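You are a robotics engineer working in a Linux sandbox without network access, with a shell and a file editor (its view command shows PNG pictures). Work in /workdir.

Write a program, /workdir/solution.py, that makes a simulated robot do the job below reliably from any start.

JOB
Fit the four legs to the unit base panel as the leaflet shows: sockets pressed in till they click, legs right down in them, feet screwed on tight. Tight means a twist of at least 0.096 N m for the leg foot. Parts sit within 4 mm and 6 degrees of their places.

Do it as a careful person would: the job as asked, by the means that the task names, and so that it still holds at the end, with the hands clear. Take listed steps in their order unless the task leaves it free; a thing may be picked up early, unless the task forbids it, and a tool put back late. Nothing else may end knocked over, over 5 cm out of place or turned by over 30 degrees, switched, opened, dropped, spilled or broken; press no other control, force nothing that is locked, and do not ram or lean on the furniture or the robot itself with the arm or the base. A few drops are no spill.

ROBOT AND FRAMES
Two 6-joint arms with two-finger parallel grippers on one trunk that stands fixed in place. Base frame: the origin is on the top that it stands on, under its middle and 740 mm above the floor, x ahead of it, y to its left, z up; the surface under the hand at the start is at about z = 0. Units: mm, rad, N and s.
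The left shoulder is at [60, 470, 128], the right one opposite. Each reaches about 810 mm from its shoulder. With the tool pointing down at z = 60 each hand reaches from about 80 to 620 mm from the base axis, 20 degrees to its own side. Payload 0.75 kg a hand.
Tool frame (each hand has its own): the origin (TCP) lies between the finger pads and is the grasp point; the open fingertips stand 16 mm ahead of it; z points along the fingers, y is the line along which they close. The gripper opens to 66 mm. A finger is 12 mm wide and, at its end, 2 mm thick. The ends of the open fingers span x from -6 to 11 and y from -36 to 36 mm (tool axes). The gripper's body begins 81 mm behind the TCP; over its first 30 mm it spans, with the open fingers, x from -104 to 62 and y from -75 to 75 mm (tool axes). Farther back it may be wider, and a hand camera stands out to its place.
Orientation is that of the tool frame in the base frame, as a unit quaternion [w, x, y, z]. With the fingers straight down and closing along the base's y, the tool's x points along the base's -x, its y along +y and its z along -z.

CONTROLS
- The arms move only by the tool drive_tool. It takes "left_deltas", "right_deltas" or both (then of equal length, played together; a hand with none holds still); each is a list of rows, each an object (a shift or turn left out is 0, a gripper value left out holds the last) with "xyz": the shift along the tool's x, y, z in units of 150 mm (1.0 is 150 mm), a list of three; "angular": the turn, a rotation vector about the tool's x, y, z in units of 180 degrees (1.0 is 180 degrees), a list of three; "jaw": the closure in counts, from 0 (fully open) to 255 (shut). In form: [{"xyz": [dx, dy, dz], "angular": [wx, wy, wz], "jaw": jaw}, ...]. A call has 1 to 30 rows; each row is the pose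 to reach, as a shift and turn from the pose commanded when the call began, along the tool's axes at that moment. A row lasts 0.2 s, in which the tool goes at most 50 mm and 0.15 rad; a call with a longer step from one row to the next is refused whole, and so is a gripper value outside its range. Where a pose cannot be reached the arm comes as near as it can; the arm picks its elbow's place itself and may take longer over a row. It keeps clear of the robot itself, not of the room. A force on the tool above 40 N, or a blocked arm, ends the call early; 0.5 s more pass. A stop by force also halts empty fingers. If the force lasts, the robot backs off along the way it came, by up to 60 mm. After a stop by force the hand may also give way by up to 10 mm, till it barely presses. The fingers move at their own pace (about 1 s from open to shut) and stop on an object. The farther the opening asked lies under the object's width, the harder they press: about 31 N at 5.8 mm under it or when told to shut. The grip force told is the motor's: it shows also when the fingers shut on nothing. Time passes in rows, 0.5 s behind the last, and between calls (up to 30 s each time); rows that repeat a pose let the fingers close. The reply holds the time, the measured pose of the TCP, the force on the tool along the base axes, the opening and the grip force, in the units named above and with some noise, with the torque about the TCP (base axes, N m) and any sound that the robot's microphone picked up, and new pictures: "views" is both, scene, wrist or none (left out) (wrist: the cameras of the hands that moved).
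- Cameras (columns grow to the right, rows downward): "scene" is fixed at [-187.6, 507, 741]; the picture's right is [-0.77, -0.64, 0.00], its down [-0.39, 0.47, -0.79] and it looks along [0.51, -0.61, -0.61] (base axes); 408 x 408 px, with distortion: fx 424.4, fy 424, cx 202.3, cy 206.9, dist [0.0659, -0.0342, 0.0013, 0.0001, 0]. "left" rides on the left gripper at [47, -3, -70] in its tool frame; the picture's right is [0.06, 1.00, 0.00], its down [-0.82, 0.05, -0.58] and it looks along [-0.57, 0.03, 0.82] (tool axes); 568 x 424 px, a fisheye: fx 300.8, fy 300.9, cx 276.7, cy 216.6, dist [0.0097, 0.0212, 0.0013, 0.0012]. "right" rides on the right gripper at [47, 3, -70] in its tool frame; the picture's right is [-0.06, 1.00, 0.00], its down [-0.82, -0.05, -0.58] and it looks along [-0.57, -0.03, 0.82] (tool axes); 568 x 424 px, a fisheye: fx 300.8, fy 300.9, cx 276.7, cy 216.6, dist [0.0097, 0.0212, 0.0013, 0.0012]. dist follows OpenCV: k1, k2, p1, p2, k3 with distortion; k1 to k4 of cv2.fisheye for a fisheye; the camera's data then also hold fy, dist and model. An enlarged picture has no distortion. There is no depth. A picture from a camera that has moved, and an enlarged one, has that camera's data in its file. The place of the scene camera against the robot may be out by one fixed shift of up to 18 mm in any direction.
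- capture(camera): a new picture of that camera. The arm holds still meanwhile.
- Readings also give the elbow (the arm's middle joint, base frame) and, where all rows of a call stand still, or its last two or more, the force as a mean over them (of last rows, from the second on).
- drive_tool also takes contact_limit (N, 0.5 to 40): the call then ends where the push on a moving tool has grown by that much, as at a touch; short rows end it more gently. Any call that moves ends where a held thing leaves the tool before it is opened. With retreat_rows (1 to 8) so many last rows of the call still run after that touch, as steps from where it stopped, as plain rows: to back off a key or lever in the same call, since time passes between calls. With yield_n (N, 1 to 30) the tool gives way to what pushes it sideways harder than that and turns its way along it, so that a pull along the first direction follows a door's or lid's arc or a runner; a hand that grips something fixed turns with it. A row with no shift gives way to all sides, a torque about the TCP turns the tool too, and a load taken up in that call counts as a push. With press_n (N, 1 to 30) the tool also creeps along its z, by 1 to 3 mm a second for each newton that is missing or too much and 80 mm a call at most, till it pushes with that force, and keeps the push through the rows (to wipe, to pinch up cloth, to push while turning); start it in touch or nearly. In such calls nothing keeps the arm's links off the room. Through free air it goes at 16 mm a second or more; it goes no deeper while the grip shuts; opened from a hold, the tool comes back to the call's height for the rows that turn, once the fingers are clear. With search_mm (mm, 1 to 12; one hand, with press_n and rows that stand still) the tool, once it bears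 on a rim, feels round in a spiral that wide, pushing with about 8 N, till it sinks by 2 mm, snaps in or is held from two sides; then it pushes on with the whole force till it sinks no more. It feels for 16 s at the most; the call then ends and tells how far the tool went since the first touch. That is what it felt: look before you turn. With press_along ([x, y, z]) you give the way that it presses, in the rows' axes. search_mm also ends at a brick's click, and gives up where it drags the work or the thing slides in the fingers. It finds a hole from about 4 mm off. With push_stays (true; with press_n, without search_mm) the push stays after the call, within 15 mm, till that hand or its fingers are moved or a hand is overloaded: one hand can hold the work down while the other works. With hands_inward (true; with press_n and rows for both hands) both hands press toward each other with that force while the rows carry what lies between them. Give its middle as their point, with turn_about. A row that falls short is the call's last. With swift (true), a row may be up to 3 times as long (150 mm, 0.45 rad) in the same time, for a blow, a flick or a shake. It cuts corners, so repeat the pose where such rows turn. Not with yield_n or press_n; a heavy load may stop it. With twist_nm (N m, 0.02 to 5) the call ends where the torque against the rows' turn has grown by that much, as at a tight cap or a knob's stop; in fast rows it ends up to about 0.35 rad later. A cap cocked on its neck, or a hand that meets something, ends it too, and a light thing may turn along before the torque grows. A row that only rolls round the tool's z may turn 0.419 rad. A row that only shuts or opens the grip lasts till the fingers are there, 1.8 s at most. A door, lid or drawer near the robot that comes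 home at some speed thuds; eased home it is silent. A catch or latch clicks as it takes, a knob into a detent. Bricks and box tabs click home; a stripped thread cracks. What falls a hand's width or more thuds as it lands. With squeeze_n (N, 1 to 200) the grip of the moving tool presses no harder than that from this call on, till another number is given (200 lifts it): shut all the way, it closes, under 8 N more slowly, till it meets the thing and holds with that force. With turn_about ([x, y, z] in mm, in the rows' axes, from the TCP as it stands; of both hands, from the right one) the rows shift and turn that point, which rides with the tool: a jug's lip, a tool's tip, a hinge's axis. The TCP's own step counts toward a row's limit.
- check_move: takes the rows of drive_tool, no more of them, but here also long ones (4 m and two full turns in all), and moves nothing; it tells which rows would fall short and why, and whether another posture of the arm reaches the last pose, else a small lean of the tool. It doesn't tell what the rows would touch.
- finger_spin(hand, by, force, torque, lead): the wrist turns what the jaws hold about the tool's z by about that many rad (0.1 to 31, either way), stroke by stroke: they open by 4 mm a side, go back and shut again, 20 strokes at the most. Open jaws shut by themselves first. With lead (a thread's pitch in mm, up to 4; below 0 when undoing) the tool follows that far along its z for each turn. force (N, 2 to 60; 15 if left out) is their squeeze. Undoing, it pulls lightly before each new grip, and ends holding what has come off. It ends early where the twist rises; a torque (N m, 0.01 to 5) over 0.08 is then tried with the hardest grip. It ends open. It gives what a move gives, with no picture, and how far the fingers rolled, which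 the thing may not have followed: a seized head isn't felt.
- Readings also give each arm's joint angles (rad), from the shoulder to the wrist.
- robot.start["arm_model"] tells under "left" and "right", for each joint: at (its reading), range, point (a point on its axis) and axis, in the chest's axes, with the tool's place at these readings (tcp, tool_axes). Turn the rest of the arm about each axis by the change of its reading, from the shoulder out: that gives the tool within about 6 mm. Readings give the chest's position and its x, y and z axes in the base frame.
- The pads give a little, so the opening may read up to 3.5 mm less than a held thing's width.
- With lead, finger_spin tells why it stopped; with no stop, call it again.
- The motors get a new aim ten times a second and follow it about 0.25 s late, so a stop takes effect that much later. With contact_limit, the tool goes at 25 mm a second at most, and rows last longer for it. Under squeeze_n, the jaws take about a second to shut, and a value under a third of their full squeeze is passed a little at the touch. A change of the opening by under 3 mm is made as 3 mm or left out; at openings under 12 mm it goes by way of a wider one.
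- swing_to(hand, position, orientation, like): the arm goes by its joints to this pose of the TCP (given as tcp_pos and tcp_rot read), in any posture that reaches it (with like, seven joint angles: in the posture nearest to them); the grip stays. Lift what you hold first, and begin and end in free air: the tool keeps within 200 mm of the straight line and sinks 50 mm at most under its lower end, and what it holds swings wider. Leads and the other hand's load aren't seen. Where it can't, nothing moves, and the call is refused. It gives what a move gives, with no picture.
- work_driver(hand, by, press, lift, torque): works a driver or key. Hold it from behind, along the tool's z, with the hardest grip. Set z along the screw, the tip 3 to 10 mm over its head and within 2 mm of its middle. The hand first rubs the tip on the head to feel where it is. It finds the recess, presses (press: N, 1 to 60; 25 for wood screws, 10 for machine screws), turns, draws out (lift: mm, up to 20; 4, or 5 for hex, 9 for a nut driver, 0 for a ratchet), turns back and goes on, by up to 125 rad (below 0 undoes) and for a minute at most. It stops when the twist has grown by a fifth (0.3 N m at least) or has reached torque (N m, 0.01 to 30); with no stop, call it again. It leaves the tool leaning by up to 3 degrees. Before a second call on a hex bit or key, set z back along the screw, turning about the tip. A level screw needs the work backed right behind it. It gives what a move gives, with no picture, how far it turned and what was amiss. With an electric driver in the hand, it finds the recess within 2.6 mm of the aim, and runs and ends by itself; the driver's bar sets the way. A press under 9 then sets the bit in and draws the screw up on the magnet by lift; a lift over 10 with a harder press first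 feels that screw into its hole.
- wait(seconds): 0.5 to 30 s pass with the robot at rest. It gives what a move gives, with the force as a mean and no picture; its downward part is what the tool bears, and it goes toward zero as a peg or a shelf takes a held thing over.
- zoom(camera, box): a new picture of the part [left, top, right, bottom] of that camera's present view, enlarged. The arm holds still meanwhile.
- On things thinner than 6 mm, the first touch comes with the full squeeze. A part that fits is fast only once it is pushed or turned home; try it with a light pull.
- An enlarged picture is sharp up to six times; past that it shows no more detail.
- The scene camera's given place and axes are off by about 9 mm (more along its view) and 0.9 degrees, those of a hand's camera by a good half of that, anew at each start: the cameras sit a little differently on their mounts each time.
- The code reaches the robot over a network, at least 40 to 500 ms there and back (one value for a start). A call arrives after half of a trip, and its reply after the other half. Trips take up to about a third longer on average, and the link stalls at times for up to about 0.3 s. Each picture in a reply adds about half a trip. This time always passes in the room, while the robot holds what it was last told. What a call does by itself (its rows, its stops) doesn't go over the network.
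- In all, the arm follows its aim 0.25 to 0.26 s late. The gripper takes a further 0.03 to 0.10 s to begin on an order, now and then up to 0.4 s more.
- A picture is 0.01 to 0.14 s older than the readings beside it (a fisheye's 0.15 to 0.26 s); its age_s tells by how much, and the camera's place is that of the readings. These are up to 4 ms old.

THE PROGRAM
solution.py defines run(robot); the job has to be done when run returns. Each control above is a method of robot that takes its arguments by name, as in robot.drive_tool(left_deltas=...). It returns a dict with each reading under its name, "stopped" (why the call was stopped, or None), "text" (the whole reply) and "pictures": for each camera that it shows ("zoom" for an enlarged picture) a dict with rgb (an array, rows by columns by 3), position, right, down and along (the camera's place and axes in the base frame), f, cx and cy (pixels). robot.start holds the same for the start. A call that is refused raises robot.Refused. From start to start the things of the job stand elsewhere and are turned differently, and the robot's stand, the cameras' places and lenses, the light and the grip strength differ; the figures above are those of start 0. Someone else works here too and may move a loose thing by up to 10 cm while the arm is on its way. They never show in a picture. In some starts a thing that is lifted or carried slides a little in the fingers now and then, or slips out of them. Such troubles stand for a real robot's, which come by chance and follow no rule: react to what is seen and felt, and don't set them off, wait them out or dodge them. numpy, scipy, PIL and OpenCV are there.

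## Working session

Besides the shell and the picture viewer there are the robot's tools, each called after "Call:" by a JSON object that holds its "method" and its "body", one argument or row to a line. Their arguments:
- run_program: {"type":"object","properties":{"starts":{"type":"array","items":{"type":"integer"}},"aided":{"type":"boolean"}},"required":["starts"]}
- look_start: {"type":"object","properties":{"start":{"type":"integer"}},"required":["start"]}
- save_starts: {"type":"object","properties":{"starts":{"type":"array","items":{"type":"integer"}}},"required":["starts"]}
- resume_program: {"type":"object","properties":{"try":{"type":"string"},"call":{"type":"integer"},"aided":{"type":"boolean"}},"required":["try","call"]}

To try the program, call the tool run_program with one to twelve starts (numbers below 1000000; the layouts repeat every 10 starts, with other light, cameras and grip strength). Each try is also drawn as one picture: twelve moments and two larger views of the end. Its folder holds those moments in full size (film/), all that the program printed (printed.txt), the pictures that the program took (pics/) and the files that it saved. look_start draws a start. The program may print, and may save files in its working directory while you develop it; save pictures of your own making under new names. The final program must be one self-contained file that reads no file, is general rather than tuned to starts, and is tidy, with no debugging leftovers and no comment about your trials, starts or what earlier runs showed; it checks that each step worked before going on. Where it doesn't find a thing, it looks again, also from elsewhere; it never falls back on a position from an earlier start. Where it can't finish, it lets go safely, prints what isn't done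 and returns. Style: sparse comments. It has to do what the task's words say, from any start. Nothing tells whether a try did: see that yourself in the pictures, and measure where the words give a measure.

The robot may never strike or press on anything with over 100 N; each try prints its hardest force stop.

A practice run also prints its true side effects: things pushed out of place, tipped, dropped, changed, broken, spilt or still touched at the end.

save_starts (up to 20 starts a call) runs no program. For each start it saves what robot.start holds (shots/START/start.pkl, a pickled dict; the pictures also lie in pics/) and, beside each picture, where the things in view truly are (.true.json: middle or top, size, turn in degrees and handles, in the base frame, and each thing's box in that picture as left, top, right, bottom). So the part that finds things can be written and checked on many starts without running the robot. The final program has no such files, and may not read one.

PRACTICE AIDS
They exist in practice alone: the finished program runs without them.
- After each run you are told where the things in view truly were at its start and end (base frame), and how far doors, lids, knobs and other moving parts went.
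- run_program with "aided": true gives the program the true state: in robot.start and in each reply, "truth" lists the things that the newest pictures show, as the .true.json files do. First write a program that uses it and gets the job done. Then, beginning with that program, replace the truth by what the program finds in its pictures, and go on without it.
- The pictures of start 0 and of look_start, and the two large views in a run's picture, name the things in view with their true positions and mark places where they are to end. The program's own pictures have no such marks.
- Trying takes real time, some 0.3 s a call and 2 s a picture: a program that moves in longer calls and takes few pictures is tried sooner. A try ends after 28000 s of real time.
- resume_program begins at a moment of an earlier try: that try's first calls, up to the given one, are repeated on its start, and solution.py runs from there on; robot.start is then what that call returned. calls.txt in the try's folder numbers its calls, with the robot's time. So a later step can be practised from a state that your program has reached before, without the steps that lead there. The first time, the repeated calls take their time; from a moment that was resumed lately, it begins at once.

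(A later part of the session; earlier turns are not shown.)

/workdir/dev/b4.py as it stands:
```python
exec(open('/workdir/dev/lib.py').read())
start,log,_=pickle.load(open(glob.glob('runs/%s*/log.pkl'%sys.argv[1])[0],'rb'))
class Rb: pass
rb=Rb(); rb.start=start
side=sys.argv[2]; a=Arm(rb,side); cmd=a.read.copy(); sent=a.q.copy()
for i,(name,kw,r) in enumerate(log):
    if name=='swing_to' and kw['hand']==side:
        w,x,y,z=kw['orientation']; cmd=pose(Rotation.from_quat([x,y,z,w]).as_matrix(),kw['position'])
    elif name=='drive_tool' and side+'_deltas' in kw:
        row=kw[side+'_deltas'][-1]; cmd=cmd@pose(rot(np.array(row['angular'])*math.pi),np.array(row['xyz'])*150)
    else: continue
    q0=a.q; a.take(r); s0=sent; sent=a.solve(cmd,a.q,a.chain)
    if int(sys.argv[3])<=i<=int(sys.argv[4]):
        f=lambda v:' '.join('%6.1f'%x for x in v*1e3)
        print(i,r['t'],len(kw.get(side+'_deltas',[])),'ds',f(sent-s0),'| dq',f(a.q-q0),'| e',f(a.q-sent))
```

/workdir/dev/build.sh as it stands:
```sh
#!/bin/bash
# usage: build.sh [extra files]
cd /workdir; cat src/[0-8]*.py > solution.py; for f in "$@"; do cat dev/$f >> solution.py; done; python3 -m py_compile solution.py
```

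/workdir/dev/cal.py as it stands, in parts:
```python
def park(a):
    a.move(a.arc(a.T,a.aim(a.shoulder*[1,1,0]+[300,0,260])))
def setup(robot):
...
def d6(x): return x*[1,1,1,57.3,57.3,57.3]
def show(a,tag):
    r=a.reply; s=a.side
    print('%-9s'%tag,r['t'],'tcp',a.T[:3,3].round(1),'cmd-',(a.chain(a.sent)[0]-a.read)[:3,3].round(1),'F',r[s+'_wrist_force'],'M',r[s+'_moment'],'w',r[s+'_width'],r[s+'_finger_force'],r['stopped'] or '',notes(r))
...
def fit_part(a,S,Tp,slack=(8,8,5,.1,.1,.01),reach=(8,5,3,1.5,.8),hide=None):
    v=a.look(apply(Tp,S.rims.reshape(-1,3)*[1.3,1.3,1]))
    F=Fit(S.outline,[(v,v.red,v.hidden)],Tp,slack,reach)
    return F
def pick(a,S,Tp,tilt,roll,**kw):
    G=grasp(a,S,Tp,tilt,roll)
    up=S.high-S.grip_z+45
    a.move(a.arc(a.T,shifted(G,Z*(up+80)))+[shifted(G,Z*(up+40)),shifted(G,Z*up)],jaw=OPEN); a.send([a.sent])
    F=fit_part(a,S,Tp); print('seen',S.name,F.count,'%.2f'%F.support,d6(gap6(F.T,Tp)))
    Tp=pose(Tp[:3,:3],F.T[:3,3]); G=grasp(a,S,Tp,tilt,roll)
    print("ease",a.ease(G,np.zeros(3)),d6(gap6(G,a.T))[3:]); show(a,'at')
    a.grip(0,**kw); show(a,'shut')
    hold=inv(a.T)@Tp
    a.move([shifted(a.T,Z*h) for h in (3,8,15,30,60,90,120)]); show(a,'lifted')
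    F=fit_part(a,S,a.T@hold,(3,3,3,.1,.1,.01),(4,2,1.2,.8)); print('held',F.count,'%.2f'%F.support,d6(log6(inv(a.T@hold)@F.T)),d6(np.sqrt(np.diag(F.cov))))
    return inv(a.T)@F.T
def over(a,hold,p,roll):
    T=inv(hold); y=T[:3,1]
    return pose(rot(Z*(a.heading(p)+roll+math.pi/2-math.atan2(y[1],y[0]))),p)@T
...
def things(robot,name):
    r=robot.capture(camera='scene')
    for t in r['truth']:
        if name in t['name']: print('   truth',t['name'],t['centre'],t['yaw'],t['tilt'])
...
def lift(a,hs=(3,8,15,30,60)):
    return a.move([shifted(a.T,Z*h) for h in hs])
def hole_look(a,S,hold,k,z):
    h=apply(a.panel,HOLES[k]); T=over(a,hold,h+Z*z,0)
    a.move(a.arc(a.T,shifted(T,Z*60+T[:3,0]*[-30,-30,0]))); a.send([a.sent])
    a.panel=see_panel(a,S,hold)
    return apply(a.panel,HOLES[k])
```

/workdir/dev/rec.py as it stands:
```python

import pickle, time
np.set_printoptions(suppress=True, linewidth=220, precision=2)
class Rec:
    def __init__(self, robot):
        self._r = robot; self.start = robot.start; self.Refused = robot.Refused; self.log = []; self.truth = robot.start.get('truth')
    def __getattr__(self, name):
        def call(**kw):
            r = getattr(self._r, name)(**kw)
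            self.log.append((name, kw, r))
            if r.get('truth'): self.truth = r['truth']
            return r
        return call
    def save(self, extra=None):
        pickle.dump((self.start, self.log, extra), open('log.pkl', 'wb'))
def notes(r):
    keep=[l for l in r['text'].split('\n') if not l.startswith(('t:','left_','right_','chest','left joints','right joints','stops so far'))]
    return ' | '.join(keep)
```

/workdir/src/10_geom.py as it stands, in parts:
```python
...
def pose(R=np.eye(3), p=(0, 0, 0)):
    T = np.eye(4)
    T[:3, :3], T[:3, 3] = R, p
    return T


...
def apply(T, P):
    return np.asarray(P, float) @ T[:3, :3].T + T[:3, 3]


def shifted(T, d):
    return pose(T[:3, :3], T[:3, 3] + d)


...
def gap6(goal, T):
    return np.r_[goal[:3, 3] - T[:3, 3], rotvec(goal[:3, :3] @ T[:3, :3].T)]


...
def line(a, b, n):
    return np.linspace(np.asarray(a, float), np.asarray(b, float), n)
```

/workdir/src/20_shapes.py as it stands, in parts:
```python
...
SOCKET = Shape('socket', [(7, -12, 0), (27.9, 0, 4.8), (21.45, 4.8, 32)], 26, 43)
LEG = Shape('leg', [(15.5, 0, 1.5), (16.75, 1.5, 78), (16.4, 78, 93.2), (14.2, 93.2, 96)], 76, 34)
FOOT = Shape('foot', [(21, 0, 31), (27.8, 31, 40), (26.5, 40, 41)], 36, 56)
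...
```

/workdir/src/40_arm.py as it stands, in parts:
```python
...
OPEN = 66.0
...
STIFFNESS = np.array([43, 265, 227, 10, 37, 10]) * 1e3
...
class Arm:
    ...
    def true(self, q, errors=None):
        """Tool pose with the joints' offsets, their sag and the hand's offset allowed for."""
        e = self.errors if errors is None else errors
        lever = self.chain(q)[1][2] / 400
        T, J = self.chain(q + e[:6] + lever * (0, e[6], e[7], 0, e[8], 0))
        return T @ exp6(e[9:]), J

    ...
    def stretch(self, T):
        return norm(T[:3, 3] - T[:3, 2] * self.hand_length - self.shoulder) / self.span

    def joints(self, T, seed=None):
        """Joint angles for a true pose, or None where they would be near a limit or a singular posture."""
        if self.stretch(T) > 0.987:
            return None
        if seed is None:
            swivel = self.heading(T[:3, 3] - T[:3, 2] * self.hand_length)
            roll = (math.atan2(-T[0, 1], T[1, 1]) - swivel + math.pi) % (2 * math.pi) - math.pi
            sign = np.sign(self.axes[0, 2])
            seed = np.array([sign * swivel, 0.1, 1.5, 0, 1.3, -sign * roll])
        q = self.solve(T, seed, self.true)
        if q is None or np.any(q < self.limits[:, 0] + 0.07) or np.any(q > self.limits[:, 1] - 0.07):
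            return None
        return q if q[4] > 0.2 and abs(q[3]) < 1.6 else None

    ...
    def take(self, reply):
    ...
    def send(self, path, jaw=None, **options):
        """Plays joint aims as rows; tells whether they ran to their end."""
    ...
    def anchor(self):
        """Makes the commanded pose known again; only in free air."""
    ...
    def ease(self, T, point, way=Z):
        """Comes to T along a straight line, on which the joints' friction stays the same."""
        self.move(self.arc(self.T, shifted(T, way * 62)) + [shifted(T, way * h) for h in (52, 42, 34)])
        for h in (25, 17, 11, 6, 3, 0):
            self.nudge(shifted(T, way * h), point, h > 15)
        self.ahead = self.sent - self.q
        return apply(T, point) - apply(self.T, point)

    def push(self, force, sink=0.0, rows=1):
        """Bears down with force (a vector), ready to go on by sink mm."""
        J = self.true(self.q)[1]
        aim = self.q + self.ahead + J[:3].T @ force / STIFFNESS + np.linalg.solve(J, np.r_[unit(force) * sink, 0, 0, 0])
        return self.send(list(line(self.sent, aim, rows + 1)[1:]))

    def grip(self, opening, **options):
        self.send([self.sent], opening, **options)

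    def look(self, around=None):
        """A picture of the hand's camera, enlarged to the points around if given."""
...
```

```bash
cd /workdir; tail -n +9 runs/008_start0/printed.txt | head -n 90| cut -c1-260
```

```text
seen socket 114 1.00 [ 1.3  -2.    0.88 -0.11 -0.33 -0.01]
ease [ 1.33 -0.44 -0.75] [ 0.21 -0.02 -0.48]
at        91.5 tcp [338.  136.4  45.6] cmd- [ 0.5 -1.8  0.6] F [2.6, -1.8, 6.7] M [0.29, 0.38, 0.02] w 66.0 0.0  
shut      93.4 tcp [337.8 136.4  44.8] cmd- [ 0.7 -1.8  1.4] F [-1.5, 2.4, 6.1] M [0.22, 0.12, 0.05] w 41.1 31.3  
lifted    95.6 tcp [337.8 136.8 163.7] cmd- [ 0.9 -1.8 20.7] F [-0.1, 1.3, -10.3] M [-0.34, -0.28, -0.03] w 40.6 28.4  
held 87 0.98 [-0.38 -0.74 -1.41  1.29  1.36 -0.  ] [0.11 0.12 0.09 0.63 0.61 0.57]
panel 231 0.96 [-0.83  0.03 -0.08 -0.06 -0.1  -0.07]
OFF (3, 0) ease [ 0.13 -0.17  0.1 ] [ 0.78  0.34 -0.35]
    1 [2.87 0.27 1.  ] [-0.2, 2.1, 5.8] 
    2 [2.8  0.27 0.92] [5.7, -11.4, 14.6] 
    4 [2.88 0.22 0.93] [3.8, -8.3, 12.5] 
    6 [2.81 0.29 0.92] [0.8, -1.7, 10.6] 
panel 231 0.96 [ 0.08 -0.14  0.24  0.05 -0.01 -0.06]
OFF (0, 3) ease [-0.07 -0.05  0.19] [0.11 0.15 0.39]
    1 [0.37 2.39 0.73] [-3.1, 6.3, 4.2] 
    2 [0.37 2.39 0.73] [0.5, 0.7, 8.8] 
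    4 [0.37 2.39 0.73] [2.5, -4.6, 11.0] 
    6 [0.27 2.39 0.73] [5.3, -9.6, 16.5] 
panel 225 0.96 [ 0.02  0.11 -0.16  0.01  0.08 -0.02]
OFF (-2, 0) ease [-0.74  0.11 -0.33] [-0.   -0.06 -0.01]
    1 [-0.93  0.36 -1.08] [2.3, -2.9, 6.6] 
    2 [-0.62 -0.08 -2.46] [1.4, -5.7, 6.3] 
    4 [-0.81 -0.11 -5.84] [4.4, -7.1, 7.5] 
    6 [ -1.19   1.01 -10.34] [7.3, -12.8, 13.5] 
    6 [ -1.09   0.94 -10.45] [7.2, -13.5, 16.7] 
    9 [ -1.     0.79 -10.52] [5.8, -8.4, 15.9] 
    12 [ -1.1    0.85 -10.59] [10.4, -17.6, 20.1] 
    15 [ -0.9    0.91 -11.27] [11.5, -22.9, 20.8] heard: snap
    20 [ -0.93   0.79 -11.33] [-1.6, 2.0, -1.2] stopped in row 1 (left hand): the force on the tool passed its limit at 40 N (the readings are from after the stop); the commanded pose is now the measured one
    25 [ -1.79   2.33 -11.33] [15.1, -29.6, 22.4] 
    30 [ -1.9    2.54 -11.33] [10.1, -19.4, 8.5] 
   truth leg socket [439.0, 293.0, 22.0] 123.0 0
   truth leg socket [501.0, 120.0, 22.0] 113.0 0
   truth leg socket [274.0, 215.0, 22.0] -89.0 29
   truth leg socket [321.0, -13.0, 31.0] -106.0 0
open      152.0 tcp [321.9 -17.7  73.1] cmd- [ -5.8  10.6 -25.4] F [-0.1, -2.6, -7.0] M [0.49, 0.16, -0.01] w 65.6 0.1  
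seen leg 139 0.81 [ 0.38  0.93  1.53  0.01 -2.39  0.  ]
ease [0.28 0.42 0.96] [ 0.01 -0.05 -0.12]
at        172.1 tcp [ 270.1 -414.5   76.6] cmd- [ 2.3  1.3 -0.6] F [-0.5, -1.8, 7.2] M [-0.18, 0.31, 0.1] w 66.0 0.0  
shut      173.4 tcp [ 269.9 -414.8   76. ] cmd- [2.5 1.6 0. ] F [-2.8, -2.4, 5.0] M [0.02, 0.07, 0.03] w 32.1 31.2  
lifted    175.6 tcp [ 267.3 -415.9  196.4] cmd- [ 2.1  2.1 11.1] F [2.2, 2.0, -7.6] M [0.04, -0.25, 0.01] w 32.1 31.3  
held 124 0.99 [-3.1  -1.65 -0.64 -0.15 -0.73  0.  ] [0.06 0.07 0.21 0.09 0.18 0.57]
Traceback (most recent call last):
  File "solution.py", line 753, in run
    h=hole_look(a,LEG,hold,1,34)+Z*32; T=over(a,hold,h+Z*1.5,0)
      ~~~~~~~~~^^^^^^^^^^^^^^^^^
  File "solution.py", line 731, in hole_look
    a.move(a.arc(a.T,shifted(T,Z*60+T[:3,0]*[-30,-30,0]))); a.send([a.sent])
    ~~~~~~^^^^^^^^^^^^^^^^^^^^^^^^^^^^^^^^^^^^^^^^^^^^^^^^
  File "solution.py", line 558, in move
    raise Trouble(f'the {self.side} arm cannot take that path')
<run_path>.Trouble: the right arm cannot take that path
```

```bash
cd /workdir; python3 - <<'E'
import pickle
start,log,_=pickle.load(open('runs/008_start0/log.pkl','rb'))
k=[i for i,l in enumerate(log) if 'snap' in l[2]['text']][0]
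print(log[k][2].keys())
for n,kw,r in log[k:k+5]:
    print(n,kw); print('\n'.join(l for l in r['text'].split('\n') if not l.startswith(('right','chest'))))
E
python3 dev/b4.py 008 left 100 124
```

```text
dict_keys(['stopped', 'text', 't', 'left_tcp_pos', 'left_tcp_rot', 'left_wrist_force', 'left_moment', 'left_width', 'left_finger_force', 'left_joint angles', 'left_elbow', 'right_tcp_pos', 'right_tcp_rot', 'right_wrist_force', 'right_moment', 'right_width', 'right_finger_force', 'right_joint angles', 'right_elbow', "left joints allow a turn about the tool's z of", 'chest position', 'chest axes', 'heard', 'truth', 'pictures'])
drive_tool {'left_deltas': [{'xyz': [0.029345661807727196, -0.004037443512629958, 0.027076839214907434], 'angular': [0.0002826999967962223, 0.0035159493174701547, -0.0005576228145855548]}]}
t: 145.0
left_tcp_pos: [317.9, -4.9, 46.1]
left_tcp_rot: [0.134, 0.546, 0.825, -0.063]
left_wrist_force: [11.5, -22.9, 20.8]
left_moment: [0.47, 0.23, -0.01]
left_width: 40.6
left_finger_force: 28.8
left_joint angles: [1.079, 0.543, 0.0, 1.428, -0.019, 0.876, -0.08]
left_elbow: [157.1, 288.1, 353.8]
left joints allow a turn about the tool's z of: [2.967, -3.142]
heard: snap
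drive_tool {'left_deltas': [{'xyz': [0.04798865510042219, -0.004396275385026532, 0.04870544445948989], 'angular': [0.0006862517006422545, 0.006855954837606381, -2.4037227476949167e-05]}]}
t: 146.3
left_tcp_pos: [317.8, -4.8, 46.0]
left_tcp_rot: [0.136, 0.546, 0.824, -0.065]
left_wrist_force: [-1.6, 2.0, -1.2]
left_moment: [0.09, -0.06, -0.05]
left_width: 40.6
left_finger_force: 29.1
left_joint angles: [1.079, 0.539, 0.0, 1.436, -0.019, 0.864, -0.082]
left_elbow: [156.9, 288.9, 355.0]
left joints allow a turn about the tool's z of: [2.967, -3.142]
stops so far: 1, the hardest at 40 N
stopped in row 1 (left hand): the force on the tool passed its limit at 40 N (the readings are from after the stop); the commanded pose is now the measured one
drive_tool {'left_deltas': [{'xyz': [0.11682075994509934, -0.015363179958108427, 0.10305984560781314], 'angular': [0.0015355085236720097, 0.01854130612712169, -0.00014786892596464359]}, {'xyz': [0.23364151989019888, -0.030726359916217992, 0.20611969121562604], 'angular': [0.003071017047344037, 0.03708261225424338, -0.00029573785192927167]}]}
t: 147.4
left_tcp_pos: [317.0, -3.3, 46.0]
left_tcp_rot: [0.135, 0.546, 0.824, -0.065]
left_wrist_force: [15.1, -29.6, 22.4]
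left_moment: [0.16, 0.07, -0.03]
left_width: 40.6
left_finger_force: 29.4
left_joint angles: [1.079, 0.536, 0.0, 1.443, -0.019, 0.864, -0.082]
left_elbow: [156.8, 290.0, 356.2]
left joints allow a turn about the tool's z of: [2.967, -3.142]
stops so far: 1, the hardest at 40 N
drive_tool {'left_deltas': [{'xyz': [0.055289977645379906, -0.005373564755096444, 0.04013898358689209], 'angular': [0.0010181920215188317, 0.00855589300448876, 8.664880363869265e-05]}]}
t: 148.9
left_tcp_pos: [316.9, -3.1, 46.0]
left_tcp_rot: [0.135, 0.545, 0.825, -0.065]
left_wrist_force: [10.1, -19.4, 8.5]
left_moment: [0.36, 0.2, -0.01]
left_width: 40.6
left_finger_force: 29.0
left_joint angles: [1.079, 0.534, 0.0, 1.445, -0.017, 0.862, -0.082]
left_elbow: [155.9, 289.7, 356.0]
left joints allow a turn about the tool's z of: [2.967, -3.142]
stops so far: 1, the hardest at 40 N
drive_tool {'left_deltas': [{'xyz': [-0.12469386600496837, 0.013952312322716504, -0.14593885369607282], 'angular': [-0.0023779238086314124, -0.024399270718737365, -0.0005185343341777745]}, {'xyz': [-0.24938773200993686, 0.02790462464543225, -0.2918777073921456], 'angular': [-0.0047558476172628265, -0.04879854143747473, -0.0010370686683555423]}]}
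t: 150.0
left_tcp_pos: [319.9, -8.7, 48.3]
left_tcp_rot: [0.15, 0.544, 0.823, -0.072]
left_wrist_force: [5.1, -8.2, -17.3]
left_moment: [0.5, 0.44, -0.01]
left_width: 40.6
left_finger_force: 29.3
left_joint angles: [1.079, 0.534, 0.0, 1.445, -0.021, 0.829, -0.079]
left_elbow: [155.9, 289.7, 356.0]
left joints allow a turn about the tool's z of: [2.967, -3.142]
stops so far: 1, the hardest at 40 N
100 135.7 1 ds   -0.1    5.2    7.5    0.0  -12.1    0.0 | dq   -1.5    4.7   11.6    0.3  -16.4   -1.5 | e   -0.1    4.7   -2.6    3.9    8.9   -6.0
101 136.6 1 ds    1.3    2.4    2.6    0.0   -6.5   -0.0 | dq    0.2    3.5    0.4   -0.1   -3.9    0.3 | e   -1.2    5.7   -4.8    3.7   11.5   -5.7
102 137.6 1 ds    1.1    3.8    4.8    0.0   -8.6   -0.0 | dq    0.0    5.0    1.7   -0.1   -6.7    0.1 | e   -2.3    6.9   -7.9    3.7   13.5   -5.6
103 138.5 1 ds    0.0    3.3    2.9   -0.1   -1.2    0.1 | dq   -0.1    3.4    4.2   -2.7   -6.6    4.1 | e   -2.3    7.0   -6.7    1.1    8.1   -1.5
104 139.4 1 ds   -0.1    5.5    5.6   -2.6   -5.1    4.1 | dq   -0.1    0.3    5.4   -0.1  -10.4   -1.1 | e   -2.4    1.8   -6.9    3.6    2.8   -6.7
105 140.4 1 ds   -0.1    4.4    8.4   -0.0   -7.2   -1.0 | dq    0.5    1.1   11.2   -0.5  -16.6    1.0 | e   -1.8   -1.5   -4.1    3.1   -6.6   -4.7
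106 141.3 1 ds    0.5    5.3   14.0   -0.3  -13.5    0.9 | dq   -0.3    2.1   12.5   -0.1  -14.6   -0.1 | e   -2.6   -4.7   -5.6    3.4   -7.8   -5.8
107 142.2 1 ds   -0.3    2.1   12.4   -0.1  -14.6   -0.1 | dq    1.2   -0.0    0.6   -3.9   -1.3    3.2 | e   -1.1   -6.8  -17.4   -0.4    5.5   -2.5
108 143.2 1 ds    1.2    6.1    5.0   -3.2    3.3    3.2 | dq    0.1   -2.3    5.2   -0.3   -7.4    0.3 | e   -2.2  -15.2  -17.2    2.5   -5.2   -5.4
109 144.1 1 ds    0.1    3.9    9.7    0.0   -2.5    0.3 | dq    0.3   -3.2    6.9   -0.7   -8.2    2.5 | e   -2.0  -22.3  -20.0    1.8  -11.0   -3.2
110 145.0 1 ds    0.3    2.9   11.3   -0.3   -3.2    2.5 | dq   -0.3   -1.8    6.6   -0.2   -9.2   -0.1 | e   -2.6  -27.1  -24.7    1.8  -17.1   -5.7
111 146.3 1 ds   -0.3    8.4   14.1    0.4   -0.8   -0.1 | dq   -0.7   -3.3    7.2    2.4   -9.6   -2.9 | e   -2.9  -38.8  -31.5    3.8  -25.9   -8.6
112 147.4 2 ds    2.2   42.7   52.6   -0.4   21.6    5.1 | dq   -0.4   -4.5    7.4    1.4   -1.2   -1.1 | e   -5.6  -85.9  -76.7    5.6  -48.7  -14.7
113 148.9 1 ds   -0.4    5.0   15.8    1.4    6.3   -1.1 | dq    0.2   -0.7    1.1   -0.6   -0.4    3.3 | e   -5.0  -91.6  -91.3    3.6  -55.3  -10.3
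114 150.0 2 ds    0.2  -59.3  -52.6   -3.8  -42.1    3.8 | dq    0.7   -0.2   -0.4   -3.2  -32.7    2.2 | e   -4.5  -32.5  -39.1    4.2  -45.9  -11.9
117 152.0 1 ds    0.0    0.0   -0.0    0.0    0.0   -0.0 | dq    0.2  -39.5   -7.5    3.0   -7.9    0.6 | e   -4.3  -72.0  -46.6    7.1  -53.9  -11.2
118 153.0 0 ds   -4.3  -72.0  -46.6    7.1  -53.9  -11.3 | dq    0.2    0.0    4.6   -0.2   -4.6    0.3 | e    0.2    0.0    4.6   -0.2   -4.6    0.3
119 155.2 7 ds   -0.0 -121.3 -289.6    7.8  357.2   -9.1 | dq    0.5  -73.3 -277.9    1.6  349.4   -1.3 | e    0.7   48.0   16.3   -6.3  -12.5    8.1
121 160.3 20 ds -986.0 -558.7  505.0    6.2  436.2   -9.2 | dq -985.4 -582.5  494.2   10.6  438.6  -18.3 | e    1.3   24.2    5.5   -1.9  -10.0   -1.0
122 161.4 2 ds  -98.4  -50.8   30.1    0.3   57.0   -0.9 | dq  -95.6  -53.0   34.8    2.0   58.0    0.7 | e    4.1   22.1   10.2   -0.2   -9.0    0.7
```

```bash
cd /workdir; python3 - <<'E'
s=open('dev/cal.py').read()
s=s.replace("shifted(T,Z*60+T[:3,0]*[-30,-30,0])","shifted(T,Z*55+T[:3,0]*[-30,-30,0]*(S is SOCKET))")
s=s.replace("F=fit_part(a,S,Tp); print('seen'","F=fit_part(a,S,Tp,(8,8,3,.01,.01,.01)); print('seen'")
open('dev/cal.py','w').write(s)
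s=open('src/40_arm.py').read()
s=s.replace("if self.stretch(T) > 0.987:","if self.stretch(T) > 0.992:")
open('src/40_arm.py','w').write(s)
E
cat >> dev/cal.py <<'E'
def press(a,n,rows=10,**kw):
    a.send([a.sent]*rows,press_n=n,press_along=(-a.T[2,:3]).tolist(),**kw)
E
cat > dev/exp5.py <<'E'
def run(robot):
    robot=Rec(robot)
    try:
        R,L=setup(robot)
        a=L; hold=pick(a,SOCKET,pose(p=(338,138,18)),.25,0); tip=apply(hold,-12*Z)
        h=hole_look(a,SOCKET,hold,1,14); T=over(a,hold,h+Z*13.5+(2,2,0),0)
        print('ease',a.ease(T,tip),d6(gap6(T,a.T))[3:])
        press(a,22,2,search_mm=6); show(a,'search'); print(apply(a.T,tip)-h,d6(gap6(T,a.T))[3:])
        a.take(robot.wait(seconds=1)); show(a,'wait')
        press(a,22); show(a,'press'); print(apply(a.T,tip)-h,d6(gap6(T,a.T))[3:])
        a.take(robot.wait(seconds=1)); show(a,'wait')
        a.look(); things(robot,'panel')
        a.grip(OPEN); show(a,'open')
        a.anchor(); show(a,'anchor'); lift(a,(3,8,15,30,60,90,120)); a.look()
        park(a)
        a=R; hold=pick(a,LEG,pose(p=(270,-415,0)),0,0); tip=apply(hold,0*Z)
        h=hole_look(a,LEG,hold,1,34)+Z*32; T=over(a,hold,h+Z*1.5,0)
        print('ease',a.ease(T,tip),d6(gap6(T,a.T))[3:])
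        for f in (1,2,3,3,3,3,3,5,5,5,8,8):
            a.push(-Z*f,1); print('   ',f,apply(a.T,tip)-h,a.reply['right_wrist_force'],notes(a.reply))
        press(a,20,15); show(a,'press'); print(apply(a.T,tip)-h,d6(gap6(T,a.T))[3:])
        a.look()
        a.grip(OPEN); show(a,'open')
        a.anchor(); lift(a,(3,8,15,30,60,90)); a.look()
        hold=pick(a,FOOT,pose(p=(149,-296,0)),0,0); tip=apply(hold,0*Z)
        lift(a,(30,60))
        h=hole_look(a,FOOT,hold,1,103)+Z*101; T=over(a,hold,h+Z*1.5,0)
        print('ease',a.ease(T,tip),d6(gap6(T,a.T))[3:])
        for f in (1,2,3,3,3,3):
            a.push(-Z*f,1); print('   ',f,apply(a.T,tip)-h,a.reply['right_wrist_force'],notes(a.reply))
        a.push(-Z*.1); a.look(); things(robot,'foot')
        for k in range(4):
            a.take(robot.finger_spin(hand='right',by=6.28,force=15,torque=.15,lead=3)); show(a,'spin'); a.look()
            print([(t['centre'],t['yaw'],t['tilt']) for t in robot.truth if abs(t['centre'][0]-320)+abs(t['centre'][1]+10)<30 or 'panel' in t['name']])
    finally:
        robot.save()
E
dev/build.sh rec.py cal.py exp5.py
```

```text
(no output)
```

Call:
{"method": "run_program", "body": {
  "starts": [0],
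  "aided": true
}}

```text
start 0: the program ran to its end; ended at 363 s after 167 calls; force stops 0; side effects: none; picture: runs/009_start0/film.png
truly, at the start (base frame, mm): unit leg middle [376.0, -496.0, 48.0], turned 143.0 degrees; unit leg middle [270.0, -415.0, 48.0], turned -88.0 degrees; unit leg middle [475.0, -380.0, 48.0], turned -103.0 degrees; unit leg middle [568.0, -394.0, 48.0], turned -180.0 degrees; leg socket middle [439.0, 293.0, 22.0], turned 123.0 degrees; leg foot middle [417.0, -670.0, 21.0], turned -141.0 degrees; leg socket middle [501.0, 120.0, 22.0], turned 113.0 degrees; leg foot middle [149.0, -296.0, 21.0], turned -32.0 degrees; leg socket middle [274.0, 215.0, 22.0], turned -89.0 degrees; leg foot middle [493.0, -486.0, 21.0], turned -34.0 degrees; leg socket middle [338.0, 138.0, 28.0], turned -90.0 degrees; leg foot middle [689.0, -534.0, 21.0], turned 80.0 degrees; unit base panel middle [400.0, -150.0, 9.0], turned -90.0 degrees
truly, at the end (base frame, mm): unit leg middle [376.0, -496.0, 48.0], turned 143.0 degrees; unit leg middle [323.0, -14.0, 71.0], turned 155.0 degrees; unit leg middle [475.0, -380.0, 48.0], turned -103.0 degrees; unit leg middle [568.0, -394.0, 48.0], turned -180.0 degrees; leg socket middle [439.0, 293.0, 22.0], turned 123.0 degrees; leg foot middle [417.0, -670.0, 21.0], turned -141.0 degrees; leg socket middle [501.0, 120.0, 22.0], turned 113.0 degrees; leg foot middle [323.0, -14.0, 133.0], turned 112.0 degrees; leg socket middle [274.0, 215.0, 22.0], turned -89.0 degrees; leg foot middle [493.0, -486.0, 21.0], turned -34.0 degrees; leg socket middle [322.0, -14.0, 28.0], turned -106.0 degrees; leg foot middle [689.0, -534.0, 21.0], turned 80.0 degrees; unit base panel middle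 [402.0, -154.0, 9.0], turned -90.0 degrees; leaflet middle [698.0, -135.0, 133.0], turned -89.0 degrees
ifted    197.9 tcp [ 145.5 -293.4  159.5] cmd- [0.4 1.2 9.5] F [1.5, 2.8, -7.0] M [0.19, -0.17, 0.01] w 52.5 30.4  
held 80 0.99 [-0.16 -0.46  1.05  0.02  0.19 -0.  ] [0.4  0.56 0.38 0.88 0.72 0.57]
panel 68 0.83 [-0.24 -0.2   0.07  0.09  0.   -0.04]
ease [ 0.28 -0.08  1.16] [-0.23  0.07  0.18]
    1 [-0.18 -0.02  0.14] [11.7, 23.4, 5.4] 
    2 [-0.08 -0.22 -1.36] [11.8, 23.2, 6.1] 
    3 [-0.83 -0.87 -4.86] [13.8, 26.1, 5.4] 
    3 [-1.   -1.08 -4.87] [12.4, 23.5, 7.1] 
    3 [-1.11 -0.86 -4.78] [12.4, 23.0, 7.5] 
    3 [-1.21 -0.96 -4.68] [13.4, 22.1, 6.1] 
   truth leg foot [417.0, -670.0, 21.0] -141.0 0
   truth leg foot [321.0, -16.0, 134.0] -37.0 1
   truth leg foot [493.0, -486.0, 21.0] -34.0 0
   truth leg foot [689.0, -534.0, 21.0] 80.0 0
spin      278.3 tcp [316.6 -16.7 144.3] cmd- [ 1.4 -0.2 31.1] F [-7.3, -13.4, -6.1] M [0.26, -0.22, 0.02] w 65.6 0.0 the force on the tool changed by as much as was asked; the commanded pose is now the measured one stopped: the force on the tool changed by as much as was asked; the commanded pose is now the measured one | fingers rolled: 2.653 | strokes: 4
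[([323.0, -14.0, 71.0], 167.0, 0), ([323.0, -14.0, 134.0], 172.0, 0), ([322.0, -14.0, 28.0], -106.0, 0), ([402.0, -154.0, 9.0], -90.0, 0)]
spin      307.2 tcp [315.2 -16.3 145.2] cmd- [ 2.7  0.1 30.2] F [5.1, 7.8, 3.7] M [-0.22, 0.11, 0.02] w 51.7 15.1 the arm has no room for the strokes fingers rolled: 0.314 | strokes: 3 | stopped: the arm has no room for the strokes
[([322.0, -16.0, 72.0], 164.0, 3), ([320.0, -18.0, 134.0], 157.0, 3), ([322.0, -14.0, 28.0], -106.0, 0), ([402.0, -154.0, 9.0], -90.0, 0)]
spin      337.4 tcp [314.8 -16.6 148.5] cmd- [ 3.2 -0.1 26.9] F [-8.1, -15.2, -0.9] M [0.33, -0.23, 0.03] w 52.7 13.2 the arm has no room for the strokes fingers rolled: 0.75 | strokes: 4 | stopped: the arm has no room for the strokes
[([321.0, -14.0, 72.0], 155.0, 2), ([319.0, -14.0, 134.0], 112.0, 2), ([322.0, -14.0, 28.0], -106.0, 0), ([402.0, -154.0, 9.0], -90.0, 0)]
spin      362.3 tcp [314.2 -18.9 200.5] cmd- [  3.9   2.2 -25.1] F [-7.2, -14.0, -8.7] M [0.34, -0.06, 0.03] w 65.6 0.0 the force on the tool changed by as much as was asked; the commanded pose is now the measured one stopped: the force on the tool changed by as much as was asked; the commanded pose is now the measured one | fingers rolled: 0.0 | strokes: 0
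[([323.0, -14.0, 71.0], 155.0, 0), ([323.0, -14.0, 133.0], 112.0, 0), ([322.0, -14.0, 28.0], -106.0, 0), ([402.0, -154.0, 9.0], -90.0, 0)]
```

```bash
cd /workdir; tail -n +15 runs/009_start0/printed.txt | head -n 48| cut -c1-460
```

```text
panel 230 0.97 [-0.67  0.28 -0.03  0.08 -0.06 -0.08]
ease [ 0.72 -0.57  0.75] [ 0.37  0.13 -0.09]
search    116.0 tcp [318.5  -9.1  44.2] cmd- [-0.  0.  0.] F [0.4, -1.0, -0.2] M [-0.01, -0.33, 0.0] w 40.8 29.9 stopped in row 2 (left hand): it sank and bears again, or is held from two sides; the commanded pose is now the measured one the left tool went since the first touch: [-3.2, -0.1, -12.6] | heard: snap | stopped in row 2 (left hand): it sank and bears again, or is held from two sides; the commanded pose is now the measured one
[ -0.56   0.42 -12.07] [ 1.63  0.54 -0.39]
wait      117.7 tcp [318.5  -9.1  44.2] cmd- [-0.  0.  0.] F [-0.3, -0.2, -0.2] M [0.14, -0.36, 0.08] w 40.8 29.2  
press     120.4 tcp [321.1 -14.3  43.8] cmd- [-0. -0.  0.] F [-1.9, 1.4, 26.2] M [0.78, 0.29, 0.08] w 40.6 29.0  
[  2.82  -6.42 -12.34] [ 4.06  1.71 -0.57]
wait      122.2 tcp [321.2 -14.3  43.8] cmd- [-0.1 -0.   0. ] F [-2.6, 2.1, 24.9] M [0.77, 0.23, 0.09] w 40.6 29.0  
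   truth unit base panel [402.0, -154.0, 9.0] -90.0 0
open      124.2 tcp [312.1 -19.8  41.9] cmd- [9.  5.5 1.9] F [-7.4, 1.2, 20.2] M [0.87, -0.19, 0.25] w 64.8 0.1  
anchor    125.2 tcp [312.  -20.1  41.9] cmd- [0.1 0.3 0. ] F [-1.4, 1.7, 9.6] M [0.07, -0.37, 0.16] w 65.5 0.1  
seen leg 154 0.90 [-3.26  1.36  1.34  0.46 -0.22  0.02]
ease [ 0.43 -0.69 -0.09] [-0.09  0.14 -0.1 ]
at        144.7 tcp [ 266.3 -413.    77.4] cmd- [ 2.5  0.3 -1.4] F [-0.3, -1.6, 6.7] M [-0.05, 0.35, 0.02] w 66.0 0.0  
shut      146.2 tcp [ 266.2 -413.1   76.3] cmd- [ 2.6  0.4 -0.3] F [-3.0, -1.7, 4.9] M [0.04, 0.06, -0.02] w 32.1 31.0  
lifted    148.4 tcp [ 263.8 -413.8  196.7] cmd- [ 1.9  1.6 10.7] F [3.7, 2.3, -8.0] M [0.0, -0.25, -0.02] w 32.1 31.0  
held 124 1.00 [-0.36  0.19 -0.63 -0.23 -0.76  0.  ] [0.06 0.07 0.22 0.09 0.2  0.57]
panel 68 0.89 [ 1.67 -4.02  0.7   0.04 -0.01 -0.15]
ease [ 0.31  0.13 -0.58] [-0.12 -0.18 -0.19]
    1 [-0.18  0.03 -0.62] [13.2, 23.7, 2.4] 
    2 [-0.28 -0.18 -2.73] [11.7, 21.2, 3.0] 
    3 [-0.29 -0.09 -6.62] [11.7, 22.4, 3.4] 
    3 [ -0.23  -0.19 -10.33] [12.0, 23.4, 2.2] 
    3 [ -0.71  -0.17 -15.13] [14.4, 26.2, 1.8] 
    3 [ -0.78  -0.21 -17.43] [11.8, 21.2, 2.1] 
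    3 [ -0.42  -0.11 -19.44] [12.3, 21.5, 2.4] 
    5 [ -0.83  -0.23 -25.14] [13.5, 23.3, 3.3] 
    5 [ -0.84  -0.08 -25.16] [12.5, 21.7, 4.9] 
    5 [ -0.78   0.02 -25.16] [11.2, 21.1, 4.8] 
    8 [ -0.63   0.1  -25.07] [12.1, 21.8, 7.8] 
    8 [ -0.63   0.1  -25.07] [11.6, 20.1, 6.8] 
press     176.8 tcp [317.9 -12.4 100.7] cmd- [ 0. -0.  0.] F [4.2, 8.4, 25.8] M [-0.57, 0.22, -0.05] w 32.1 30.8  
[  2.17   5.2  -25.49] [-4.11  2.09 -0.14]
open      178.5 tcp [316.3 -14.9  80.9] cmd- [ 1.6  2.5 19.9] F [0.6, 2.3, 5.7] M [-0.28, 0.15, -0.03] w 66.0 0.1  
seen foot 97 0.95 [-3.18  1.2   0.86  0.03 -0.03  0.01]
ease [-0.09 -0.45 -0.77] [ 0.13 -0.23 -0.37]
at        194.1 tcp [ 145.9 -294.3   37.6] cmd- [-0.4 -0.5 -1.7] F [1.1, 0.0, 5.9] M [-0.31, 0.16, -0.01] w 66.0 0.1  
shut      195.8 tcp [ 145.8 -295.    36.8] cmd- [-0.3  0.1 -0.9] F [0.8, -0.3, 7.7] M [-0.3, 0.14, -0.01] w 52.7 30.8  
lifted    197.9 tcp [ 145.5 -293.4  159.5] cmd- [0.4 1.2 9.5] F [1.5, 2.8, -7.0] M [0.19, -0.17, 0.01] w 52.5 30.4  
held 80 0.99 [-0.16 -0.46  1.05  0.02  0.19 -0.  ] [0.4  0.56 0.38 0.88 0.72 0.57]
panel 68 0.83 [-0.24 -0.2   0.07  0.09  0.   -0.04]
ease [ 0.28 -0.08  1.16] [-0.23  0.07  0.18]
    1 [-0.18 -0.02  0.14] [11.7, 23.4, 5.4] 
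    2 [-0.08 -0.22 -1.36] [11.8, 23.2, 6.1] 
    3 [-0.83 -0.87 -4.86] [13.8, 26.1, 5.4] 
    3 [-1.   -1.08 -4.87] [12.4, 23.5, 7.1] 
    3 [-1.11 -0.86 -4.78] [12.4, 23.0, 7.5] 
    3 [-1.21 -0.96 -4.68] [13.4, 22.1, 6.1] 
```

```bash
cd /workdir; grep -n -B4 -m1 finger_spin runs/009_start0/calls.txt | cut -c1-150; cat > dev/exp6.py <<'E'
def near(robot,a):
    r=robot.capture(camera='right')
    return [(t['name'][-4:],t['centre'],t['yaw'],t['tilt']) for t in r['truth'] if abs(t['centre'][0]-320)+abs(t['centre'][1]+10)<30 or 'panel' in t['name']]
def run(robot):
    st=pickle.load(open('/workdir/shots/0/start.pkl','rb'))
    now=robot.start
    robot=Rec(robot); robot.start=st
    a=Arm(robot,'right'); a.take(now); a.sent=a.q.copy()
    try:
        a.grip(OPEN); a.anchor(); show(a,'open')
        q0=a.q.copy(); J=a.true(q0)[1]; band=np.array([0,12,5,0,0,0])*1e-3
        e6=np.eye(6)[5]
        def roll(to,**kw):
            n=int(abs(to-a.sent[5])/.13)+1
            aims=list(line(a.sent,a.sent+e6*(to-a.sent[5]),n+1)[1:])
            for i in range(0,n,28):
                if not a.send(aims[i:i+28],**kw): return False
            return True
        a.send([q0-band])
        for k,f in enumerate((6,10,14,14,14,18,18)):
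            roll(-1.8); a.grip(0); show(a,'shut')
            base=a.sent.copy(); q=a.q.copy(); q[5]=base[5]
            a.send([q-np.array([0,3,-3,0,3,0])*1e-3+J[:3].T@(-Z*f)/STIFFNESS]); show(a,'load')
            for to in (-.6,.6,1.8):
                ok=roll(to,twist_nm=.2); show(a,'turn'); 
                if not ok: break
            q=a.q.copy(); a.send([q-band]); a.grip(OPEN); print(f,'q6',a.q[5],near(robot,a))
            if not a.anchored: a.anchor(); a.send([a.sent-band])
    finally:
        robot.save()
E
dev/build.sh rec.py cal.py exp6.py
```

```text
156-156 216.7 s drive_tool
157-157 217.6 s drive_tool
158-158 217.9 s capture
159-159 218.3 s capture
160:160 278.3 s finger_spin
```

Call:
{"method": "resume_program", "body": {
  "try": "009_start0",
  "call": 157,
  "aided": true
}}

```text
start 0: the program ran to its end; ended at 357 s after 66 calls; force stops 0; side effects: none; picture: runs/010_start0/film.png
truly, at the start (base frame, mm): unit leg middle [376.0, -496.0, 48.0], turned 143.0 degrees; unit leg middle [270.0, -415.0, 48.0], turned -88.0 degrees; unit leg middle [475.0, -380.0, 48.0], turned -103.0 degrees; unit leg middle [568.0, -394.0, 48.0], turned -180.0 degrees; leg socket middle [439.0, 293.0, 22.0], turned 123.0 degrees; leg foot middle [417.0, -670.0, 21.0], turned -141.0 degrees; leg socket middle [501.0, 120.0, 22.0], turned 113.0 degrees; leg foot middle [149.0, -296.0, 21.0], turned -32.0 degrees; leg socket middle [274.0, 215.0, 22.0], turned -89.0 degrees; leg foot middle [493.0, -486.0, 21.0], turned -34.0 degrees; leg socket middle [338.0, 138.0, 28.0], turned -90.0 degrees; leg foot middle [689.0, -534.0, 21.0], turned 80.0 degrees; unit base panel middle [400.0, -150.0, 9.0], turned -90.0 degrees
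truly, at the end (base frame, mm): unit leg middle [376.0, -496.0, 48.0], turned 143.0 degrees; unit leg middle [322.0, -14.0, 71.0], turned 144.0 degrees; unit leg middle [475.0, -380.0, 48.0], turned -103.0 degrees; unit leg middle [568.0, -394.0, 48.0], turned -180.0 degrees; leg socket middle [439.0, 293.0, 22.0], turned 123.0 degrees; leg foot middle [417.0, -670.0, 21.0], turned -141.0 degrees; leg socket middle [501.0, 120.0, 22.0], turned 113.0 degrees; leg foot middle [322.0, -14.0, 122.0], turned 149.0 degrees; leg socket middle [274.0, 215.0, 22.0], turned -89.0 degrees; leg foot middle [493.0, -486.0, 21.0], turned -34.0 degrees; leg socket middle [322.0, -15.0, 28.0], turned -122.0 degrees; leg foot middle [689.0, -534.0, 21.0], turned 80.0 degrees; unit base panel middle [402.0, -155.0, 9.0], turned -90.0 degrees; leaflet middle [698.0, -135.0, 133.0], turned -89.0 degrees
0), ('foot', [322.0, -15.0, 125.0], -140.0, 0), ('cket', [322.0, -14.0, 28.0], -106.0, 0), ('anel', [402.0, -154.0, 9.0], -90.0, 0)]
shut      306.1 tcp [319.2 -12.4 128.3] cmd- [0.4 0.7 9.1] F [-0.8, -2.3, 1.0] M [-0.02, -0.02, -0.01] w 49.5 30.8  
load      307.0 tcp [318.9 -12.8 127.9] cmd- [ -2.6  -3.1 -19. ] F [2.2, 4.8, 22.4] M [0.28, -0.11, 0.01] w 49.5 31.4  
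turn      309.7 tcp [319.  -12.8 126.9] cmd- [ -2.6  -3.  -18. ] F [5.0, 8.8, 22.0] M [-0.09, 0.12, 0.04] w 49.1 30.0  
turn      312.4 tcp [317.4 -12.1 126.4] cmd- [ -0.8  -3.7 -17.5] F [2.1, 3.9, 20.0] M [-0.13, 0.31, 0.03] w 49.1 30.8  
turn      315.3 tcp [319.  -12.2 124.4] cmd- [ -2.4  -3.8 -15.5] F [0.7, -2.1, 14.1] M [0.62, -0.27, 0.03] w 49.0 29.8  
14 q6 1.7875307559992664 [(' leg', [322.0, -15.0, 71.0], -65.0, 0), ('foot', [322.0, -15.0, 122.0], 14.0, 0), ('cket', [322.0, -14.0, 28.0], -106.0, 0), ('anel', [402.0, -155.0, 9.0], -90.0, 0)]
shut      326.2 tcp [319.3 -11.8 122.7] cmd- [-0.1  0.5  9.5] F [-0.8, -1.3, 2.5] M [-0.07, 0.01, 0.02] w 48.6 30.4  
load      327.1 tcp [318.6 -12.6 120.6] cmd- [ -3.2  -4.1 -23. ] F [8.0, 15.6, 30.7] M [-0.39, 0.16, -0.01] w 48.6 30.6  
turn      329.9 tcp [318.1 -12.8 118.2] cmd- [ -2.6  -3.8 -20.6] F [6.0, 10.4, 26.1] M [-0.41, 0.08, 0.16] w 47.8 27.9  
turn      334.3 tcp [316.6 -12.2 117.1] cmd- [ -1.   -4.4 -19.5] F [-1.0, -3.1, 18.0] M [0.17, 0.05, 0.16] w 47.4 26.7  
turn      338.0 tcp [318.  -13.1 115.4] cmd- [ -2.3  -3.7 -17.8] F [-6.7, -13.2, 13.0] M [0.48, -0.17, 0.18] w 47.1 26.3  
18 q6 1.7863114407047298 [(' leg', [322.0, -15.0, 71.0], 166.0, 0), ('foot', [322.0, -15.0, 122.0], 171.0, 0), ('cket', [322.0, -15.0, 28.0], -119.0, 0), ('anel', [402.0, -155.0, 9.0], -90.0, 0)]
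shut      348.6 tcp [317.5 -13.4 113.1] cmd- [ 0.8  1.4 10.1] F [-1.4, -3.5, -0.9] M [0.12, -0.13, 0.02] w 45.9 31.1  
load      349.8 tcp [316.7 -13.9 111.6] cmd- [ -3.4  -4.9 -23.3] F [11.6, 19.7, 29.3] M [-0.28, -0.01, 0.01] w 45.7 30.8  
turn      352.1 tcp [316.1 -12.5 111.1] cmd- [-0. -0.  0.] F [0.8, 1.4, 3.0] M [-0.26, 0.15, -0.04] w 45.4 29.6 stopped in row 4 (right hand): the torque grew by the amount asked; the commanded pose is now the measured one stopped in row 4 (right hand): the torque grew by the amount asked; the commanded pose is now the measured one
18 q6 -1.4182476269444717 [(' leg', [322.0, -14.0, 71.0], 144.0, 0), ('foot', [322.0, -14.0, 122.0], 149.0, 0), ('cket', [322.0, -15.0, 28.0], -122.0, 0), ('anel', [402.0, -155.0, 9.0], -90.0, 0)]
```

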